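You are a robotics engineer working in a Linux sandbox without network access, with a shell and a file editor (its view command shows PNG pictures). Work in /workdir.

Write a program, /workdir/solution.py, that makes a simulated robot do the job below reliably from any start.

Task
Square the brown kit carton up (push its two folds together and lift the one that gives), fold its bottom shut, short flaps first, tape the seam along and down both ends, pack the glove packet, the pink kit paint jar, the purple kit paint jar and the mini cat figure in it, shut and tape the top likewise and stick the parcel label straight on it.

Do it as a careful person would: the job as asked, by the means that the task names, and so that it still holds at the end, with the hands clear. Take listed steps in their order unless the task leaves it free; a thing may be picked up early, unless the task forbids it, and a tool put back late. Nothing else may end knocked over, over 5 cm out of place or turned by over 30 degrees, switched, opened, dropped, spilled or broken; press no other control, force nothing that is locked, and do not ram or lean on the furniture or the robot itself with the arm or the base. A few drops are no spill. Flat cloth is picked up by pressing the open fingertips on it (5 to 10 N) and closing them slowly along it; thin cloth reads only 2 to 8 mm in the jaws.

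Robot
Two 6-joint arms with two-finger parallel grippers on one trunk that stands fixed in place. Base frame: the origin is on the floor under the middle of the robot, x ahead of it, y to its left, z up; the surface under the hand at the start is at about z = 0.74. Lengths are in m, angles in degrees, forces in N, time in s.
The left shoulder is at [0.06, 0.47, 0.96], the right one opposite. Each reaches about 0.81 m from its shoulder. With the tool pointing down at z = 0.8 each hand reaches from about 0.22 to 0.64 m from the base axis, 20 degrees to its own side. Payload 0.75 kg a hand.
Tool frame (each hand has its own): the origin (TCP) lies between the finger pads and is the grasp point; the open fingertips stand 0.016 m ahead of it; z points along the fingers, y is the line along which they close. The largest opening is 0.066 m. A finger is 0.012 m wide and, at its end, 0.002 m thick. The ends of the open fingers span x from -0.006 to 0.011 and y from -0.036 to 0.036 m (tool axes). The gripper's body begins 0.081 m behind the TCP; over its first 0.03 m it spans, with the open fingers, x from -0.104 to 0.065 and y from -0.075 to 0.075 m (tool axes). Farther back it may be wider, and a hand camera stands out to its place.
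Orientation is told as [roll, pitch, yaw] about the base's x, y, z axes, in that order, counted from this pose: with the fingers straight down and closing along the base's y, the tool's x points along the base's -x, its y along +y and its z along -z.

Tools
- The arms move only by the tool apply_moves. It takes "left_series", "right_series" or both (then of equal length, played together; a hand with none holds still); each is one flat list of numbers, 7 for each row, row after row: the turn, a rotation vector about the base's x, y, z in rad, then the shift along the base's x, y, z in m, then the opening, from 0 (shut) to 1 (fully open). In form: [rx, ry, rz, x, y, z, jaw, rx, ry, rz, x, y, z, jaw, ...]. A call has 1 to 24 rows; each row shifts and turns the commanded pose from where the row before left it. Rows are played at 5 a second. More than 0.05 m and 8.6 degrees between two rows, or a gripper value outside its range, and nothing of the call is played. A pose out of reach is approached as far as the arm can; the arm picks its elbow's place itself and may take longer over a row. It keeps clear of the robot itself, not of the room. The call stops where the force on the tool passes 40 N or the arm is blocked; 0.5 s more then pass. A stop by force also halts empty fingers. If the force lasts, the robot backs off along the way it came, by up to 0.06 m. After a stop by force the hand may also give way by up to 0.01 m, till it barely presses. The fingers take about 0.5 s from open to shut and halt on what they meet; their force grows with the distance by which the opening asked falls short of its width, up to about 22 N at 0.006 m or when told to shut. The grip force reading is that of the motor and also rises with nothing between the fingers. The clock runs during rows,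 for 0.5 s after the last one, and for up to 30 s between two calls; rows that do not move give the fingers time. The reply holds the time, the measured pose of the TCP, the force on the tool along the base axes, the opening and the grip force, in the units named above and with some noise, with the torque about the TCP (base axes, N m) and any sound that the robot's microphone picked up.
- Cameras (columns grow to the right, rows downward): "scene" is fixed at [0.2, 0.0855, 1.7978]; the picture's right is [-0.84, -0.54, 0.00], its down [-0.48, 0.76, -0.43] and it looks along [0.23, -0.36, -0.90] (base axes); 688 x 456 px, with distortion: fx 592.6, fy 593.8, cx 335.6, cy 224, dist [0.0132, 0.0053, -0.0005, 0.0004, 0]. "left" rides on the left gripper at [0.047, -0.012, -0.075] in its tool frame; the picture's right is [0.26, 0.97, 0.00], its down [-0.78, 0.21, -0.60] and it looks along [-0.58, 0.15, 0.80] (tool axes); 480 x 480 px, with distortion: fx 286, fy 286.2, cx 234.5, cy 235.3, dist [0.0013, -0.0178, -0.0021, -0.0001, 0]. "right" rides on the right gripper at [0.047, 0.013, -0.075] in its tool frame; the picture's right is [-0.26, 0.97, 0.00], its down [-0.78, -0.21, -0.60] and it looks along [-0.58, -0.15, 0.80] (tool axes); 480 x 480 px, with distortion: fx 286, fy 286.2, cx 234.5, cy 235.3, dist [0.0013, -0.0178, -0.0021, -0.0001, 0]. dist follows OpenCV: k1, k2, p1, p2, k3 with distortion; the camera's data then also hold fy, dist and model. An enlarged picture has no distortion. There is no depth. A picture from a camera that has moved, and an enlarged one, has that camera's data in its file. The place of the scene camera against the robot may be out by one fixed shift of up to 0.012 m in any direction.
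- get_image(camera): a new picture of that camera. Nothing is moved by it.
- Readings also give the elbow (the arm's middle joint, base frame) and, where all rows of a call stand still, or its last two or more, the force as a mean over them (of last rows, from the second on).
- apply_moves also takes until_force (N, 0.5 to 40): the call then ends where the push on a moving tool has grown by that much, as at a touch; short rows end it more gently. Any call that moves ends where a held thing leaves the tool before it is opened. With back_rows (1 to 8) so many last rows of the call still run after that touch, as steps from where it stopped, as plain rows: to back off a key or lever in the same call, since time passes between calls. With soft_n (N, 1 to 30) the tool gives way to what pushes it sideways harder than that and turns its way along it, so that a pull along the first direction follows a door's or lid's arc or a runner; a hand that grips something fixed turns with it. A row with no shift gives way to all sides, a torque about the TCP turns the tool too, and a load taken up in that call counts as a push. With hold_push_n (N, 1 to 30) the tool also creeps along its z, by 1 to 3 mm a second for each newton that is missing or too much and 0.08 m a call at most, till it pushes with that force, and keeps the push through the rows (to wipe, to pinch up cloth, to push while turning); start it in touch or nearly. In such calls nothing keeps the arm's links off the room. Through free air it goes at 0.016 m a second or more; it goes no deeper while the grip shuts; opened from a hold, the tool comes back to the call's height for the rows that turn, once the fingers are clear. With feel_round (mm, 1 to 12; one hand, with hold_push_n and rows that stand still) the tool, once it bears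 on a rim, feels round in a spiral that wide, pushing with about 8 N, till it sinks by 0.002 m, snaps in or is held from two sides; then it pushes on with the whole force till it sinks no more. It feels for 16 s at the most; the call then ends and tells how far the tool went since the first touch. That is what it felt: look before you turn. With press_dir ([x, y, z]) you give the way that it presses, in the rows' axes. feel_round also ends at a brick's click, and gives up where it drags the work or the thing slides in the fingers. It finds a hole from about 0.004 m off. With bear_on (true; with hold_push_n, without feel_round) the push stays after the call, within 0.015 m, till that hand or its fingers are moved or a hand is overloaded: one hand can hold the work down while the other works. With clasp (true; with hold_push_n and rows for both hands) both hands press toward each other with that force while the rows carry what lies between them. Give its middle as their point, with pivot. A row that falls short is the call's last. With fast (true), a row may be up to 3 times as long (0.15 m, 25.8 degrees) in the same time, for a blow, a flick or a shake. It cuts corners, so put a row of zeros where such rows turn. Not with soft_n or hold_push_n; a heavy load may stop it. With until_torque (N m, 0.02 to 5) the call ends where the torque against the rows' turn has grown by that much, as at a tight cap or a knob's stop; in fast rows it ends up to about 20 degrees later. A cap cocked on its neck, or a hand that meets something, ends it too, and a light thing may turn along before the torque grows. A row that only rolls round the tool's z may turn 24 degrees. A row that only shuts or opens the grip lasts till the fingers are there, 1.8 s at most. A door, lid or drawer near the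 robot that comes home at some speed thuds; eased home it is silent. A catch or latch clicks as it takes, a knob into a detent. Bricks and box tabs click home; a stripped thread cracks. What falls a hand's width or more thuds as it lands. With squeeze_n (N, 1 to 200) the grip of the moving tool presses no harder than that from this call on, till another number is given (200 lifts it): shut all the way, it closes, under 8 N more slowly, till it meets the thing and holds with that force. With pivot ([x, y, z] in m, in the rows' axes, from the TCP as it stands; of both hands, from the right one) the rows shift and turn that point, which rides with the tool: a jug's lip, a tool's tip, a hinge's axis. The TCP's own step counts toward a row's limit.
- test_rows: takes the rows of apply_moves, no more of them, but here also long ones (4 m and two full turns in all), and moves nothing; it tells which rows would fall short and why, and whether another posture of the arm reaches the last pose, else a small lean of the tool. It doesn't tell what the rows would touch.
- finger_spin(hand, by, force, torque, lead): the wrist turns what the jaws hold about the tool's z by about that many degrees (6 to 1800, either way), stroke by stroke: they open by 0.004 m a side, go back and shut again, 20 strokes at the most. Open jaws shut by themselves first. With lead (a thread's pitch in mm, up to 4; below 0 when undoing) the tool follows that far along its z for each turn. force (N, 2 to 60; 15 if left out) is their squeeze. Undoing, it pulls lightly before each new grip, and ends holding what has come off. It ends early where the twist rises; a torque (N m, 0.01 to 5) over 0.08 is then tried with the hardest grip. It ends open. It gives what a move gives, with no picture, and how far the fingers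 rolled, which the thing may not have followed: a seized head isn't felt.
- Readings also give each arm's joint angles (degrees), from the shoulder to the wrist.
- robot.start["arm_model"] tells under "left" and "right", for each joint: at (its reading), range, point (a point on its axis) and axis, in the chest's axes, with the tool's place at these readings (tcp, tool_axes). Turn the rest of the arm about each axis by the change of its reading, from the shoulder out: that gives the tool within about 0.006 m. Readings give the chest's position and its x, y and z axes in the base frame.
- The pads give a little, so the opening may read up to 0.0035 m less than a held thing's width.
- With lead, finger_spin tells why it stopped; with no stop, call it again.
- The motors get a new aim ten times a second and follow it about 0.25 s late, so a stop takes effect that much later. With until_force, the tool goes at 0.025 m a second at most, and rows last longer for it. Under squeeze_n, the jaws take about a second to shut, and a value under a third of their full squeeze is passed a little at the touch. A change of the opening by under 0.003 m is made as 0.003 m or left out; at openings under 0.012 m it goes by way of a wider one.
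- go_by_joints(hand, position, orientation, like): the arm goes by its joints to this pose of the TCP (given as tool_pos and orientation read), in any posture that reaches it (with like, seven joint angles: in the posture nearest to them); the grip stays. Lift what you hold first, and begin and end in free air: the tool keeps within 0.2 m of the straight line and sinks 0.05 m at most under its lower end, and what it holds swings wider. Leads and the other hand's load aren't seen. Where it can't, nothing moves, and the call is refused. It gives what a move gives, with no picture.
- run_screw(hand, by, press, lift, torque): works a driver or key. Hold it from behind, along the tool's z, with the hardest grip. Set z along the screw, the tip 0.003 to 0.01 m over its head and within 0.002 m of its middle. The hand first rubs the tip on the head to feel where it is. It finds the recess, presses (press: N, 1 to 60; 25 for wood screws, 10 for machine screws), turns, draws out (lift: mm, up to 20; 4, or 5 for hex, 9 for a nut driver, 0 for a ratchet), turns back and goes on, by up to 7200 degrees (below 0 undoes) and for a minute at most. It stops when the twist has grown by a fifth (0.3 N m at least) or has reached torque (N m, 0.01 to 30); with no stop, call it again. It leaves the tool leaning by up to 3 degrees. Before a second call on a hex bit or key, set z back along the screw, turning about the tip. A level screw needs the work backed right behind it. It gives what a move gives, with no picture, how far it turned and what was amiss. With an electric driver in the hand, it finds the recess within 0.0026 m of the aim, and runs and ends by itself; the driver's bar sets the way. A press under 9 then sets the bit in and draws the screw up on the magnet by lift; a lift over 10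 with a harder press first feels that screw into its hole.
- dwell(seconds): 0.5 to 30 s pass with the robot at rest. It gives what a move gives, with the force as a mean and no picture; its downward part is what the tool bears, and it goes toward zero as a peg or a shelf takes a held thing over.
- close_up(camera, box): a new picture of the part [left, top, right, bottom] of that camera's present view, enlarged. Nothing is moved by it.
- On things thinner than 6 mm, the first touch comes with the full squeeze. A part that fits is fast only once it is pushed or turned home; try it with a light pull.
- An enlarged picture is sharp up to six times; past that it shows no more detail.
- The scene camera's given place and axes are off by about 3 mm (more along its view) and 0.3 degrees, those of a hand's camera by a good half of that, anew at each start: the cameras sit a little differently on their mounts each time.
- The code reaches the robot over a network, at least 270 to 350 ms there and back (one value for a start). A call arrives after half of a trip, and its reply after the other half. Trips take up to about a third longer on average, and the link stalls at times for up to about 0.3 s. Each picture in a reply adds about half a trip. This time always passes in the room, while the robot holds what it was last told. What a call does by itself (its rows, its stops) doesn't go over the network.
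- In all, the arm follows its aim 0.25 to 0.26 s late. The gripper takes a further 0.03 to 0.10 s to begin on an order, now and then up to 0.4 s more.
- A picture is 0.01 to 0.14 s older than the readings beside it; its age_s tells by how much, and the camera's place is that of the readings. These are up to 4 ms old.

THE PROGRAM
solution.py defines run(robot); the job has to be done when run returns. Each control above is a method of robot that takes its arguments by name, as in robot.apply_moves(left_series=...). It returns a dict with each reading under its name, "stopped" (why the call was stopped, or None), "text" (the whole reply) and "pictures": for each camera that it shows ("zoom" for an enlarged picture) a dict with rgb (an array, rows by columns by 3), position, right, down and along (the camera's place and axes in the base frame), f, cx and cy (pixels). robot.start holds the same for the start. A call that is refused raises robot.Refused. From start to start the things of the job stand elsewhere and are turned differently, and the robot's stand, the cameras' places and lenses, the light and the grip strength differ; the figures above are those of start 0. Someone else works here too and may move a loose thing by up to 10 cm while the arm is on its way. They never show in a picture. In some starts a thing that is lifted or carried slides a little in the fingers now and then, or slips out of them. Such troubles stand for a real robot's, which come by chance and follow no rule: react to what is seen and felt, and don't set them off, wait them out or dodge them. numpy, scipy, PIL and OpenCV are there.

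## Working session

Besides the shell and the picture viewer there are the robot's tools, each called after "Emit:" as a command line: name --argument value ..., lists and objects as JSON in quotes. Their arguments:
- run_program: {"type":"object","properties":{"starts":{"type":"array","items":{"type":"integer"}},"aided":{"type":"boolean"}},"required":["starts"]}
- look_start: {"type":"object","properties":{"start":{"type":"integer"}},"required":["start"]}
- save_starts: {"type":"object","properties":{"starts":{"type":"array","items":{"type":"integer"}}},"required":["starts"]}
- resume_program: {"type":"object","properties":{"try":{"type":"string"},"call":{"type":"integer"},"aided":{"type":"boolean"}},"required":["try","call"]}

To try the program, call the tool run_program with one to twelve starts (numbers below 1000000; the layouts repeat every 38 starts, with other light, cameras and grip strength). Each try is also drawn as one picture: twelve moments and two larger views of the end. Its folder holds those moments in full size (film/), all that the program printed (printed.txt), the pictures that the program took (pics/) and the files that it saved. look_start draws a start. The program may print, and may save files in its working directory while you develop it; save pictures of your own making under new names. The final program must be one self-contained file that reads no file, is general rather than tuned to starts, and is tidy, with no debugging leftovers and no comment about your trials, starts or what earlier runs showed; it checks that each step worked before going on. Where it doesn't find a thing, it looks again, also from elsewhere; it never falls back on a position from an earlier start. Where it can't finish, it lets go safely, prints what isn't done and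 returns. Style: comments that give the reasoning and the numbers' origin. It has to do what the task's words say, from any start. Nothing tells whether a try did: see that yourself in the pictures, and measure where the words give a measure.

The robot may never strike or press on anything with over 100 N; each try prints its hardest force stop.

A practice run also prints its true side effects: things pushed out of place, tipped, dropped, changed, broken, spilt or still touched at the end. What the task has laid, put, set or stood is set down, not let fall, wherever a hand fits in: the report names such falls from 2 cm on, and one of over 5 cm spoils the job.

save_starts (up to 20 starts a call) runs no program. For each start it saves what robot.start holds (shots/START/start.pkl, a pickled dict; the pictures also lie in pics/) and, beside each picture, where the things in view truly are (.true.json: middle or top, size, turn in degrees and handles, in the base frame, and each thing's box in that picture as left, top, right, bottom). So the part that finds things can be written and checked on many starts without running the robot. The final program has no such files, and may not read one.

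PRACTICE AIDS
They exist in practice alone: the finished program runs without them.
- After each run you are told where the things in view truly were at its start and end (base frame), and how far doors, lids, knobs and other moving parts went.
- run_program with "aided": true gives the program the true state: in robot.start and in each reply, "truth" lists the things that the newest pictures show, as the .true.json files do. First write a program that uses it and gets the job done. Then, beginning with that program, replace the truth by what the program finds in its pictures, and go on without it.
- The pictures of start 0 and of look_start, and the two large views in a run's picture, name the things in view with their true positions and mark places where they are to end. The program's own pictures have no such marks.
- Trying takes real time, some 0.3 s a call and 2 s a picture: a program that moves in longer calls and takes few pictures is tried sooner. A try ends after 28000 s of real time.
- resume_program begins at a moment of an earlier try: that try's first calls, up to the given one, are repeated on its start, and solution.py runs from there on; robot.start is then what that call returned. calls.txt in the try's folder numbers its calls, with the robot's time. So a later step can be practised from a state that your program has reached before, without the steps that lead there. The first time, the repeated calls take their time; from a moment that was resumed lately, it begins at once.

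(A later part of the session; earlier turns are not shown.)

```bash
cd /workdir; cat src/i_tape.py
```

```text
# ---------------------------------------------------------------- taping
# The gun's frame lies in the middle of its roll: x points to its head, and z is up as it lies
# on the table. Its measures are from close-ups. The fingers lean by 45 degrees, so that a
# longer part of their pads bears on the handle and the gun doesn't droop. The hand's camera is
# toward the roll: that way the wrist can turn the gun from one end of the carton to the other.

ROLLER, ROLLER_RADIUS, HANDLE = vec(0.105, -0.06, 0), 0.012, 0.022
GUN_HOLD = tool((-0.083, -0.0245, -0.01), X - Z, -Y)
GUN_HOLDS = [GUN_HOLD] + [turned(GUN_HOLD, Y, steeper) for steeper in (25, 45, 60)]
GUN_POINTS = np.vstack([ring + z * Z for z in (-0.029, 0, 0.029) for ring in (0.054 * RING, ROLLER + 0.012 * RING[::3])]
                       + [np.linspace((-0.06, y, z), (-0.187, y, z), 10) for y in (-0.035, -0.012) for z in (-0.015, 0.015)]
                       + [np.linspace((0.04, -0.01, z), (0.094, -0.033, z), 5) for z in (-0.029, 0.029)])
# The faces that the tape runs over: where the roller's axle is at the end's upper edge or the
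# seam's middle, the way along the face, and its outward normal.
END = -(LENGTH / 2 + BOARD + ROLLER_RADIUS) * X, Z, -X
SEAM = (BOARD + ROLLER_RADIUS) * Z, X, Z
# The loose tape between the roll and the roller, 48 mm wide, and the table on either side of it.
LOOSE_TAPE = [('orange', weight, np.vstack([np.linspace((0.07, -0.003, z), (0.11, -0.048, z), 15) for z in np.r_[zs, -zs]]))
              for weight, zs in ((1, np.arange(0.001, 0.024, 0.002)), (-1, np.arange(0.025, 0.04, 0.002)))]
UPRIGHT_GUN = 80  # at this slope the fingers are right over the roller
GUN_END, GUN_LENGTH = vec(-0.163, -0.0235, 0), 0.28  # a spot near the handle's end, and how far the head is from there


class Taper(Packer):
    gun_home = None  # where the gun has to go back to, while it is away from there

    def gun_grip(self, place, holds=GUN_HOLDS):
        """The gun's pose once it is gripped there, and the first of these holds that is reached.
        The wrist has its stop where the gun points straight away from the shoulder. Such a gun is
        gripped a few degrees askew, and the jaws turn it."""
        def reached(grip):
            track = [self.right.joints_for(shifted(grip[0] @ grip[1], rise * Z), 0.005) for rise in (0.08, -0.005)]
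            return all(q is not None and abs(q[3]) < 172 for q in track) and abs(track[0][3] - track[1][3]) < 90

        places = [turned(place, Z, turn, at(place, GUN_HOLD[:3, 3])) for turn in sorted(range(-12, 13), key=abs)]
        return next(filter(reached, ((place, hold) for hold in holds for place in places)), (place, holds[0]))

    def tip_gun(self):
        """A gun that stands on edge is pushed at the top of its roll, till it tips onto its plate."""
        place = self.places[GUN]
        top, out = place[:3, 3] + 0.034 * Z, place[:3, 2]
        outward = unit((top - SHOULDER['right']) * vec(1, 1, 0))

        def path(lean, turn):
            return [fingers(top + off * out + rise * Z, outward * sin(lean) - Z * cos(lean), rot(Z, turn) @ out)
                    for off, rise in ((0.055, 0.08), (0.055, 0), (-0.035, 0), (-0.035, 0.06))]

        above, *push = path(*self.best('right', path, product((0, 15, 30), (0, 180, 90, 270)), self.around([GUN])))
        self.travel('right', above, self.around(), 0)
        self.settle('right')
        self.move({'right': push}, speed=0.05)
        self.places[GUN] = standing(*(top - 0.08 * out)[:2], TABLE + LOOKS[GUN][0], heading(place[:3, 0]))
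        self.find_again(GUN)

    def turn_gun_over(self, goal):
        """A gun that lies upside down is lifted by the end of its handle, in a light grip that lets it
        swing down. It is then laid down on its other face, in an arc about its head."""
        def on_end(frame, lean, ahead=0.0, rise=0.0):
            return tool(at(frame, GUN_END + ahead * X) + rise * Z, frame[:3, 0] * sin(lean) - Z * cos(lean), frame[:3, 1])

        def lifting(lean, turn):
            place = turned(self.places[GUN], Z, turn, at(self.places[GUN], GUN_END))
            return [on_end(place, lean, rise=rise) for rise in (GUN_LENGTH + 0.03, 0.07, 0)]

        top, above, grip = lifting(*self.best('right', lifting, product((0, 15, -15, 30, -30), (0, 10, -10)), self.around([GUN]), 0.05))
        self.travel('right', above, self.around(), 0.05)
        self.settle('right')
        if self.descend('right', grip):
            self.grip('right', 0, rest=3, squeeze_n=12)
        if abs(self.right.width - HANDLE) < 0.004 and self.move({'right': top}, speed=0.08) and self.right.width > 0.015:
            del self.places[GUN]
            self.right.load = np.vstack([0.06 * RING[::3] + depth * Z for depth in (0.12, 0.2, GUN_LENGTH)])
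            with suppress(Trouble):
                self.travel('right', on_end(goal, 0, 0.1, GUN_LENGTH + 0.03), self.around())
                arc = [on_end(goal, min(45, 15 + slope), GUN_LENGTH * (1 - cos(slope)), GUN_LENGTH * sin(slope)) for slope in range(90, -1, -10)]
                self.move({'right': [shifted(arc[0], 0.03 * Z)] + arc}, speed=0.06, turn=20)
            self.right.load, self.places[GUN] = np.zeros((0, 3)), goal
        self.grip('right', 0.05, rest=2)
        self.back_off('right', by=0.07)
        self.find_again(GUN)

    def lift_gun(self):
        """Tries to take the gun where it is seen to lie. Gives its pose and the hold if that worked."""
        self.travel('right', shifted(np.matmul(*self.gun_grip(self.places[GUN])), 0.07 * Z), self.around([GUN]), 0.05)
        self.settle('right')
        if self.check_place('right', GUN) is None:
            return None
        place, hold = self.gun_grip(self.places[GUN])
        T = place @ hold
        q = self.right.joints_for(T, 0.005)
        if q is None or abs(q[3] - self.right.aim[3]) > 90:  # the wrist has to go round the other way
            return None
        self.move({'right': shifted(T, 0.05 * Z)})
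        self.settle('right')
        if self.descend('right', T):
            self.grip('right', 0.028, rest=1)
            self.grip('right', 0, rest=3, squeeze_n=200)
            if self.shift('right', 0.08 * Z) and abs(self.right.width - HANDLE) < 0.004:
                del self.places[GUN]
                self.hold, self.right.load = turned(hold, Y, -3), at(inv(hold), GUN_POINTS)
                return place, hold
            if self.right.width > 0.015:
                self.move({'right': T}, speed=0.05)
        self.grip('right', 0.05, rest=2)
        self.move({'right': shifted(T, 0.08 * Z)})
        return None

    def take_gun(self):
        """A gun that has come to lie with its handle far out is only reached with steeper fingers.
        It is then put back in its place first, and taken from there."""
        home = self.places[GUN] if self.gun_home is None else self.gun_home
        if GUN not in self.places:  # it has slipped out of the fingers
            self.places[GUN] = self.gun_lost
            self.find_again(GUN)
        for _ in range(8):
            if self.places[GUN][2, 2] < -0.5:
                self.turn_gun_over(standing(0.47, -0.56, home[2, 3], -5))  # within easy reach, beside its place
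            elif toppled(self.places[GUN]):
                self.tip_gun()
            place, hold = not toppled(self.places[GUN]) and self.lift_gun() or (None, None)
            if hold is GUN_HOLD:
                if self.gun_home is None:  # the small errors of putting it down must not add up
                    self.gun_home = self.gun_grip(home, [hold])[0] if norm((place - home)[:2, 3]) < 0.03 else place
                return
            if hold is not None:
                self.gun_home = self.gun_grip(home, [hold])[0]
                self.return_gun()
        raise Trouble('the tape gun cannot be picked up')

    def sight_gun(self):
        """The gun droops in the jaws by 1 to 6 degrees as it is lifted, and each degree takes its
        roller 3 mm aside. Held at the far end, it mostly shows that to the scene camera."""
        view = self.look_down(at(self.right.tcp @ inv(self.hold), ROLLER), 0.12)
        holds = [turned(GUN_HOLD, Y, droop) for droop in np.arange(-20, 10, 0.25)]
        scores = [likeness([view], LOOSE_TAPE, self.right.tcp @ inv(hold))[0] for hold in holds]
        if max(scores) > 0.5:
            self.hold = holds[np.argmax(scores)]
            self.right.load = at(inv(self.hold), GUN_POINTS)

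    def check_gun(self):
        if self.right.width < 0.015:
            self.right.load = np.zeros((0, 3))
            place = self.right.tcp @ inv(self.hold)
            self.gun_lost = standing(*place[:2, 3], self.gun_home[2, 3], heading(place[:3, 0]))
            raise Trouble('the tape gun has slipped out of the fingers')

    def return_gun(self):
        T = self.gun_home @ self.hold
        self.travel('right', shifted(T, 0.07 * Z), self.around())
        self.check_gun()
        self.settle('right')
        self.move({'right': shifted(T, 0.012 * Z)}, speed=0.05)
        self.lower(['right'], 3, 0.012)
        self.grip('right', 0.05, rest=2)
        self.right.load = np.zeros((0, 3))
        self.places[GUN], self.gun_home = self.gun_home, None
        self.shift('right', 0.07 * Z)

    def move_gun(self, place):
        self.gun_home = self.gun_grip(place, [GUN_HOLD])[0]
        self.insist(lambda: (self.take_gun(), self.return_gun()), lambda: self.gun_home is None, 'the tape gun cannot be moved')

    def withdraw(self):
        if len(self.right.load) and self.gun_home is not None:
            self.move({'right': shifted(self.right.tcp, 0.06 * Z)}, speed=0.06)
            self.let_go('left')
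            self.go_home('left')
            self.return_gun()
        super().withdraw()

    def hold_seam(self):
        """Presses both long flaps shut near their near end, with one finger on each."""
        box, axes = self.box, self.box.frame[:3, :3]

        def tips(angle):
            return box.on_flap('left', angle, 0.058, -0.06), box.on_flap('right', angle, 0.058, 0.06)

        def place(lean, sign, angle, rise=0.0):
            return fingers(np.mean(tips(angle), 0) + rise * Z, -axes @ (Z + X * tan(lean)), sign * axes @ Y)

        way = self.best('left', lambda *way: [place(*way, 50, 0.03), place(*way, 90)],
                        product((30, 40, 46), (1, -1)), self.around(SIDES), 0.05)
        self.travel('left', place(*way, 50, 0.03), self.around(), 0.064)
        self.settle('left')
        for angle, rise in ((53, 0), (65, 0), (78, 0), (90, 0), (90, -0.015)):
            self.move({'left': place(*way, angle, rise)}, speed=0.05, jaws={'left': norm(np.subtract(*tips(angle))) - 0.002})
        box.flaps.update(left=90, right=90)

    def gun_on(self, face, along, slope, off=0.0):
        """The tool's pose with the roller that far along a face and off it; slope is the angle by
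        which the handle rises from the direction of the near end."""
        origin, way, out = face
        handle = X * cos(slope) + Z * sin(slope)
        R = np.column_stack([-handle, np.cross(handle, Y), Y])
        return self.box.frame @ pose(origin + way * along + out * off - R @ ROLLER, R) @ self.hold

    def roll(self, face, along, slope, off):
        """Goes there, makes up for the lag along the face and gives the sounds that were heard."""
        T = self.gun_on(face, along, slope, off)
        # Pressed down, the gun leans aside by a third as much, unseen by the motors.
        T = shifted(T, self.box.frame[:3, 1] * (self.aside + (face is SEAM) * min(off, 0) / 3))
        self.move({'right': shifted(T, self.extra)}, speed=0.06)
        self.check_gun()
        self.short = at(T @ inv(self.hold), ROLLER) - at(self.right.tcp @ inv(self.hold), ROLLER)
        out = self.box.frame[:3, :3] @ face[2]
        self.extra = self.extra + 0.6 * (self.short - out * (out @ self.short) * (off < 0.01))
        self.extra *= min(1, 0.015 / max(norm(self.extra), 1e-9))
        sounds, self.heard = self.heard, []
        return sounds

    def tape_up(self, slope):
        """Tapes up the end, which takes three rips, and round its edge. The push is at its greatest
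        once the gun begins to pry the jaws apart; pressed beyond that, it only sinks and twists in them.
        The tape takes within 14 mm of the middle, so further tries lie to either side."""
        width = self.right.width
        for most, self.aside in ((0.018, -0.002), (0.022, -0.011), (0.022, 0.007), (0.027, -0.006)):
            press, rips = 0.012, 0
            self.roll(END, -0.052, slope, 0.015)
            if self.right.width > width + 0.0006:  # it stays twisted, and has to be gripped anew
                break
            for along in np.r_[-0.052, -0.052, np.arange(-0.052, 0.035, 0.007)]:
                for sound in self.roll(END, along, slope, -press):
                    rips = rips + 1 if sound == 'rip' else 0
                if rips >= 3:
                    self.roll(END, along + 0.02, slope, -press)
                    self.roll(END, along + 0.048, slope, -0.008)
                    return
                if self.right.width < width + 0.0003:
                    press = min(press + 0.003, most)
            self.roll(END, 0.045, slope, 0.02)
        raise Trouble('the tape does not stick to the end of the carton')

    def tape_seam(self, start, end):
        """Rolls along with the hand held 10 mm off its aim, which is 5 to 15 N. Where the tape snaps
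        or stays silent, it goes back and presses harder; such a patch has a snap of its own."""
        for patch, bearing in enumerate((0.01, 0.012, 0.014)):
            good, press = start, bearing - 0.002
            for along in np.r_[start, np.linspace(start, end, int((end - start) / 0.009) + 2)]:
                sounds = self.roll(SEAM, along, UPRIGHT_GUN, -press)
                press = np.clip(press + 0.7 * (bearing + self.short[2]), bearing - 0.005, bearing + 0.006)
                if along > good + 0.04 or 'snap' in sounds and not (patch and along < start + 0.01):
                    break
                good = along if sounds else good
            else:
                return
            start = max(good - 0.035, -0.108)
            self.shift('right', 0.028 * Z)
            self.roll(SEAM, start, UPRIGHT_GUN, 0.012)
        raise Trouble('the tape does not stick to the seam')

    def tape(self):
        """Lays one strip up the far end and along the seam. Its way is checked by ear: it rips once
        for each 2 cm that stick, and snaps where it starts anew after a gap."""
        def room(slope):
            path = [self.gun_on(END, along, slope) for along in (0.02, -0.055)]
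            return self.rate('right', [path], self.things(), self.right.width, [self.homes['left']], 0.012)[0]

        # The flatter the gun points at the wall, the less the push turns it in the jaws.
        slope, self.extra = max((142, 135, 128, 121), key=room), np.zeros(3)
        self.travel('right', self.gun_on(END, -0.052, slope, 0.025), self.around())
        self.check_gun()
        self.settle('right')
        self.sight_gun()
        self.hold_seam()
        self.heard = []
        self.tape_up(slope)
        self.roll(SEAM, -0.1, 110, 0.025)
        self.roll(SEAM, -0.099, UPRIGHT_GUN, 0.012)
        self.tape_seam(-0.099, -0.01)
        # The tape and the roller now hold the flaps, and the left hand can give up the seam.
        self.back_off('left', by=0.05)
        self.go_home('left')
        self.tape_seam(-0.01, 0.1)
        self.shift('right', 0.045 * Z)  # the blade cuts the tape as the gun leaves

    def seam_taped(self):
        """A seam that has sprung open fits the picture better with its flaps ajar, by 0.35 or more; a shut
        one by 0.17 at the most. On the tape the board looks lighter or redder than beside it."""
        def band(*ys):
            points = [[(x, sign * y, BOARD) for x in np.linspace(-0.1, 0.08, 90)] for y in ys for sign in (1, -1)]
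            colours, seen = self.overview.look_up(self.overview.colours, at(self.box.frame, np.array(points)))
            return (colours @ (1, 2, 0)).reshape(4, 9, 10).mean((0, 2)), seen.reshape(4, 9, 10).min((0, 2)) > 0.5

        sight, ajar = self.sight(self.overview), copy(self.box)
        ajar.flaps = dict(ajar.flaps, left=53, right=53)
        ajar = sight.fit([ajar], {})
        if sight.score(ajar) > sight.score(self.box) + 0.26:
            self.box = ajar
        (on, seen), (beside, seen_too) = band(0.013, 0.017), band(0.032, 0.036)
        return min(self.box.flaps[name] for name in LONG) > 75 and ((on - beside)[seen & seen_too] < 0.03).sum() <= 1
```

```bash
cd /workdir; cat src/c_vision.py
```

```text
# ---------------------------------------------------------------- cameras


def nudge(p, about=np.zeros(3)):
    """A small correction: a shift p[:3] in mm and a turn p[3:] in degrees about a point."""
    R = spin(p[3:])
    return pose(p[:3] / 1000 + about - R @ about, R)


def camera_pose(picture):
    axes = np.column_stack([picture[name] for name in ('right', 'down', 'along')])
    return pose(picture['position'], Rotation.from_matrix(axes).as_matrix())


class View:
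    """A picture freed of distortion, with the camera's pose as the robot gave it."""

    def __init__(self, picture):
        f = picture['f']
        self.K = np.array([[f, 0, picture['cx']], [0, picture.get('fy', f), picture['cy']], [0, 0, 1]])
        rgb = np.asarray(picture['rgb'], np.float32)
        if picture.get('dist') is not None:
            rgb = cv2.undistort(rgb, self.K, np.array(picture['dist'], float))
        self.rgb = rgb
        self.given = self.T = camera_pose(picture)
        self.side = self.q = None  # the hand that carries the camera, and its arm's joint angles
        self.free = np.ones(rgb.shape[:2], np.float32)  # 0 where the robot hides the room
        self.colours = self.light = self.scale = None
        self.tints = {}

    def pixels(self, points, T=None):
        local = at(inv(self.T if T is None else T), points)
        return (local[..., :2] / np.maximum(local[..., 2:], 0.005)) * np.diag(self.K)[:2] + self.K[:2, 2]

    def rays(self, pixels):
        xy = (np.asarray(pixels, float) - self.K[:2, 2]) / np.diag(self.K)[:2]
        return np.concatenate([xy, np.ones(xy.shape[:-1] + (1,))], -1) @ self.T[:3, :3].T

    def on_level(self, pixels, z):
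        rays = self.rays(pixels)
        return self.T[:3, 3] + rays * ((z - self.T[2, 3]) / rays[..., 2:])

    def hide(self, points, margin=6):
        """Marks the convex hull of these points as hidden."""
        hull = cv2.convexHull(np.clip(self.pixels(points), -3000, 3000).astype(np.int32))
        cv2.fillConvexPoly(self.free, hull, 0)
        cv2.polylines(self.free, [hull], True, 0, 2 * margin)

    def hide_balls(self, points, radius):
        depths = at(inv(self.T), points)[:, 2]
        for pixel, depth in zip(np.clip(self.pixels(points), -3000, 3000).astype(int).tolist(), depths):
            if depth > radius + 0.01:
                cv2.circle(self.free, pixel, int(self.K[0, 0] * radius / depth) + 1, 0, -1)

    def look_up(self, image, points):
        """The image's values at these points, and how well each is seen, from 0 to 1."""
        pixels = self.pixels(points)
        return sample(image, pixels), sample(self.free, pixels)

    def balance(self):
        """Gives the colours as logarithms, relative to the grey table: brightness, red against
        green and blue against green. That takes out each camera's exposure and colour cast."""
        logs = np.log(cv2.GaussianBlur(self.rgb, (0, 0), 0.7) + 6) @ np.float32([[1 / 3, 1, 0], [1 / 3, -1, -1], [1 / 3, 0, 1]])
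        values, seen = self.look_up(logs, grid(TABLE)[24:-24:2, :-48:2])
        values = values[seen > 0.99] if (seen > 0.99).sum() > 50 else logs.reshape(-1, 3)
        grey = values[(np.abs(values[:, 1] - 0.02) < 0.16) & (np.abs(values[:, 2] + 0.06) < 0.16) & (values[:, 0] > 3.9)]
        self.colours = logs - np.median(grey if len(grey) > 20 else values, 0)
        self.light = self.colours[..., 0].copy()
        self.scale = self.K[0, 0] / max(self.T[2, 3] - TABLE, 0.15) / 1.2  # pixels to a metre, roughly


def grid(z):
    """Points 4 mm apart on a level over the table, as far as the hands reach."""
    x, y = np.meshgrid(np.arange(0.152, 0.82, 0.004), np.arange(-0.84, 0.58, 0.004), indexing='ij')
    return np.stack([x, y, np.full_like(x, z)], -1)


def sample(image, pixels):
    """The image's values at pixels given as a table; 0 beyond its border."""
    pixels = np.asarray(pixels, np.float32)
    return cv2.remap(image, pixels[..., 0], pixels[..., 1], cv2.INTER_LINEAR)


def finger_points(width):
    """The corners of each finger in the tool's frame: a thin triangle, 12 mm wide at its end."""
    return [np.array([[x, sign * (width / 2 + y), z] for z, xs, ys in ((0.016, (-0.006, 0.008), (0, 0.003)),
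                                                                       (-0.06, (-0.024, 0.024), (0, 0.022)))
                      for x in xs for y in ys]) for sign in (-1, 1)]


def edge_points(edges, step=0.008):
    """Points along edges (from, to), each with a second point that gives the edge's direction."""
    rows = []
    for a, b in edges:
        a, b = np.asarray(a, float), np.asarray(b, float)
        count = max(2, int(norm(b - a) / step))
        rows += [(p, p + 0.002 * unit(b - a)) for p in a + np.outer((np.arange(count) + 0.5) / count, b - a)]
    return np.array(rows)


def find_steps(view, image, points, reach, least):
    """Looks across each edge, within reach pixels, for where the image falls most steeply.

    Seen from the camera, an edge runs with its bright side on the left. Gives which points had
    such a step, the pixels where it lies and the edges' normals in the picture."""
    here, ahead = view.pixels(points[:, 0]), view.pixels(points[:, 1])
    along = (ahead - here) / np.maximum(np.linalg.norm(ahead - here, axis=1, keepdims=True), 1e-9)
    normal = np.column_stack([-along[:, 1], along[:, 0]])
    offsets = np.arange(-reach - 2, reach + 2.1, 0.5)
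    line = here[:, None] + offsets[None, :, None] * normal[:, None]
    profile = np.mean([sample(image, line + k * along[:, None]) for k in (-1.5, 0, 1.5)], 0)
    profile = ndimage.gaussian_filter1d(profile, 1.5, axis=1)
    free = ndimage.minimum_filter1d(sample(view.free, line), 9, axis=1)[:, 3:-3] > 0.99
    fall = np.where(free, profile[:, :-6] - profile[:, 6:], 0)
    best = np.argmax(fall[:, 1:-1] * (1 - 0.3 * (offsets[4:-4] / reach) ** 2), axis=1) + 1
    a, b, c = (fall[np.arange(len(best)), best + k] for k in (-1, 0, 1))
    found = (b > least) & (b >= a) & (b >= c) & (a > 0) & (c > 0) & free[:, free.shape[1] // 2]
    offset = offsets[3:-3][best] + 0.25 * (a - c) / np.minimum(a - 2 * b + c, -1e-9)
    return found, here + offset[:, None] * normal, normal


# Hue (the angle of blue against red, both taken against green), its tolerance, and the
# strength from which it counts in full; measured on the things themselves.
HUES = {'brown': (-55, 22, 0.27), 'pink': (28, 14, 0.35), 'purple': (61, 14, 0.35), 'blue': (145, 22, 0.45),
        'red': (-3, 12, 0.6), 'orange': (-56, 18, 0.75)}


def tint(view, name):
    """How much each pixel is of that colour, from 0 to 1."""
    if name not in view.tints:
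        light, red, blue = np.moveaxis(view.colours, -1, 0)
        strength = np.hypot(red, blue)
        if name in ('light', 'white'):
            image = np.clip(0.6 + light if name == 'light' else light / 0.25, 0, 1) * np.clip(2 - strength / 0.2, 0, 1)
        elif name == 'dark':
            image = np.clip((-0.2 - light) / 0.5, 0, 1)
        elif name == 'relief':  # grey with shading, as opposed to the even table
            slope = np.hypot(*np.gradient(cv2.GaussianBlur(light, (0, 0), view.scale / 2000))) * view.scale / 1000
            image = cv2.GaussianBlur(np.clip(slope / 0.03 - 0.3, 0, 1) * (strength < 0.16) * view.free, (0, 0), view.scale / 200)
        else:
            hue, tolerance, full = HUES[name]
            off = wrap(np.degrees(np.arctan2(blue, red)) - hue) / tolerance
            image = np.clip((strength / full - 0.2) / 0.8, 0, 1) * np.exp(-off ** 4) * np.clip((light + 1.6) / 0.5, 0, 1)
        view.tints[name] = image.astype(np.float32)
    return view.tints[name]


# A pattern is a list of level patches: (colour, weight, points in the thing's frame).


def rectangle(x0, x1, y0, y1, z, step=0.003):
    xs, ys = (a + (b - a) * (np.arange(n) + 0.5) / n
              for a, b, n in ((a, b, int((b - a) / step) + 1) for a, b in ((x0, x1), (y0, y1))))
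    return np.array([(x, y, z) for x in xs for y in ys])


def border(x0, x1, y0, y1, z, width, step=0.003):
    """A band round a rectangle, or within its edge if the width is negative."""
    grow, shrink = max(width, 0), max(-width, 0)
    a0, a1, b0, b1 = x0 - grow, x1 + grow, y0 - grow, y1 + grow
    x0, x1, y0, y1 = x0 + shrink, x1 - shrink, y0 + shrink, y1 - shrink
    return np.vstack([rectangle(*part, z, step) for part in
                      ((a0, x0, b0, b1), (x1, a1, b0, b1), (x0, x1, b0, y0), (x0, x1, y1, b1))])


def ring(inner, outer, z, step=0.0015):
    points = rectangle(-outer, outer, -outer, outer, z, step)
    radius = np.hypot(points[:, 0], points[:, 1])
    return points[(radius >= inner) & (radius < outer)]


def likeness(views, pattern, T):
    """How well the pictures show the pattern at T, up to about 1, and what share of it they see."""
    total, least = 0, 1
    for colour, weight, points in pattern:
        looks = np.array([view.look_up(tint(view, colour), at(T, points)[None]) for view in views])[:, :, 0]
        seen = looks[:, 1].sum(0)
        total += weight * (looks[:, 0] * looks[:, 1]).sum() / (seen.sum() + 0.02 * len(points))
        least = min(least, np.minimum(seen, 1).mean())
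    return total, least


def climb(score, steps, rounds=5):
    """The best offsets near 0 for a score, by trying steps that are halved in each round."""
    p, best = np.zeros(len(steps)), score(np.zeros(len(steps)))
    for step in np.outer(0.5 ** np.arange(rounds), steps):
        for _ in range(8):
            before = best
            for change in np.vstack([np.diag(step), -np.diag(step)]):
                value = score(p + change)
                if value > best:
                    p, best = p + change, value
            if best == before:
                break
    return p


def slid(T, p):
    """T moved on the table by p[:2] and turned about its own upright axis by p[2]."""
    return pose(T[:3, 3] + vec(p[0], p[1], 0), rot(Z, p[2]) @ T[:3, :3])


def refine(score, T, turn, rounds=5):
    return slid(T, climb(lambda p: score(slid(T, p)), (0.004, 0.004, turn), rounds))


def plan(views, colour, z):
    """That colour's share at each point of the grid, over all the views that see the point."""
    points = grid(z)
    looks = np.array([view.look_up(tint(view, colour), points) for view in views])
    return ((looks[:, 0] * looks[:, 1]).sum(0) / (looks[:, 1].sum(0) + 0.3)).astype(np.float32)


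def search(views, pattern, height, yaws, allowed):
    """The pose, among the allowed points of the grid, at which the pattern shows best. Paint
    splashes and prints fall apart here, since the views agree only at a patch's true height."""
    plans = [plan(views, colour, height + points[:, 2].mean()) for colour, _, points in pattern]
    best = -np.inf, None
    for yaw in yaws:
        score = 0
        for shares, (_, weight, points) in zip(plans, pattern):
            cells = np.round((points @ rot(Z, yaw).T)[:, :2] / 0.004).astype(int)
            half = np.abs(cells).max()
            kernel = np.zeros((2 * half + 1,) * 2, np.float32)
            np.add.at(kernel, tuple((cells + half).T), weight / len(points))
            score = score + cv2.filter2D(shares, -1, kernel, borderType=cv2.BORDER_CONSTANT)
        score = np.where(allowed, score, -9)
        if score.max() > best[0]:
            best = score.max(), pose(grid(height).reshape(-1, 3)[score.argmax()], rot(Z, yaw))
    return best[1]


def draw_figure(balls, points, sight):
    """A white figure made of ellipsoids (middle, half axes), as seen along lines through these
    points: its brightness against the table under light from above, and where it is."""
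    local, way = (points[..., None, :] - balls[:, 0]) / balls[:, 1], sight / balls[:, 1]
    a, b, c = (way ** 2).sum(1), (local * way).sum(-1), (local ** 2).sum(-1) - 1
    root = b * b - a * c
    near = np.where(root > 0, (np.sqrt(np.abs(root)) - b) / a, -9)
    first = near.argmax(-1)
    hit = points + near.max(-1)[..., None] * sight
    normal = (hit - balls[first, 0]) / balls[first, 1] ** 2
    low, high = (balls[:, 0] - balls[:, 1]).min(0), (balls[:, 0] + balls[:, 1]).max(0)
    ground = points + sight * ((low[2] - points[..., 2:]) / sight[2])
    shadow = np.exp(-((ground[..., :2] / np.maximum((high - low)[:2] / 2, 0.025)) ** 2).sum(-1))
    inside = near.max(-1) > -9
    light = 0.25 * normal[..., 2] / np.linalg.norm(normal, axis=-1) + 0.18 * hit[..., 2] / high[2] - 0.075  # fitted to close-ups
    return np.where(inside, light, -0.6 * shadow).astype(np.float32), inside


def detail(image, known):
    """The image's fine shading, from the known pixels alone."""
    blur = lambda sigma: cv2.GaussianBlur(image * known, (0, 0), sigma) / (cv2.GaussianBlur(known, (0, 0), sigma) + 0.001)
    return (blur(0.7) - blur(2.5)) * known


def match_figure(views, balls, middle, yaws, span=0.016):
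    """The pose near that middle at which a drawing of the figure correlates best with the views."""
    step, half = 0.00125, 40
    reach = half + int(span / step)
    x, y = np.mgrid[-reach:reach + 1, -reach:reach + 1] * step
    level = np.stack([x, y, 0 * x], -1)
    core = level[reach - half:reach + half + 1, reach - half:reach + half + 1]
    scores, weights = np.zeros((len(yaws), *np.subtract(x.shape, 2 * half))), []
    for view in views:
        sight = view.T[:3, 3] - middle
        light, free = view.look_up(view.light, middle + level)
        if unit(sight)[2] < 0.6 or free[reach - 24:reach + 25, reach - 24:reach + 25].mean() < 0.8:
            continue
        weight = min(view.K[0, 0] / norm(sight) / 1000, 1.5) ** 2
        weights.append(weight)
        light = detail(light, cv2.erode(np.float32(light > -0.9), np.ones((9, 9))))  # a black thing's edge would pass for its flank
        for k, yaw in enumerate(yaws):
            drawing, inside = draw_figure(balls, core @ rot(Z, yaw), unit(sight) @ rot(Z, yaw))
            drawing = detail(drawing, np.ones_like(drawing))
            mask = cv2.dilate(inside.astype(np.float32), np.ones((3, 3)), iterations=4)
            add = lambda image, kernel: cv2.matchTemplate(image * free, kernel * mask, cv2.TM_CCORR)
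            floor = 0.0003 * mask.sum()  # the pictures' grain
            fit = add(light, drawing) / np.sqrt((add(light ** 2, 1) + floor) * (add(1, drawing ** 2) + floor))
            scores[k] += weight * (0.2 * fit + 0.8 * ndimage.maximum_filter(fit, 3))  # the views disagree by a millimetre or two
    k, i, j = np.unravel_index(scores.argmax(), scores.shape)
    trust = min(1, (len(weights) + 1) / (min(len(views), 3) + 1))  # a smudge may pass for the figure from one side
    return trust * scores.max() / (sum(weights) + 0.15), pose(middle + level[i + half, j + half], rot(Z, yaws[k]))
```

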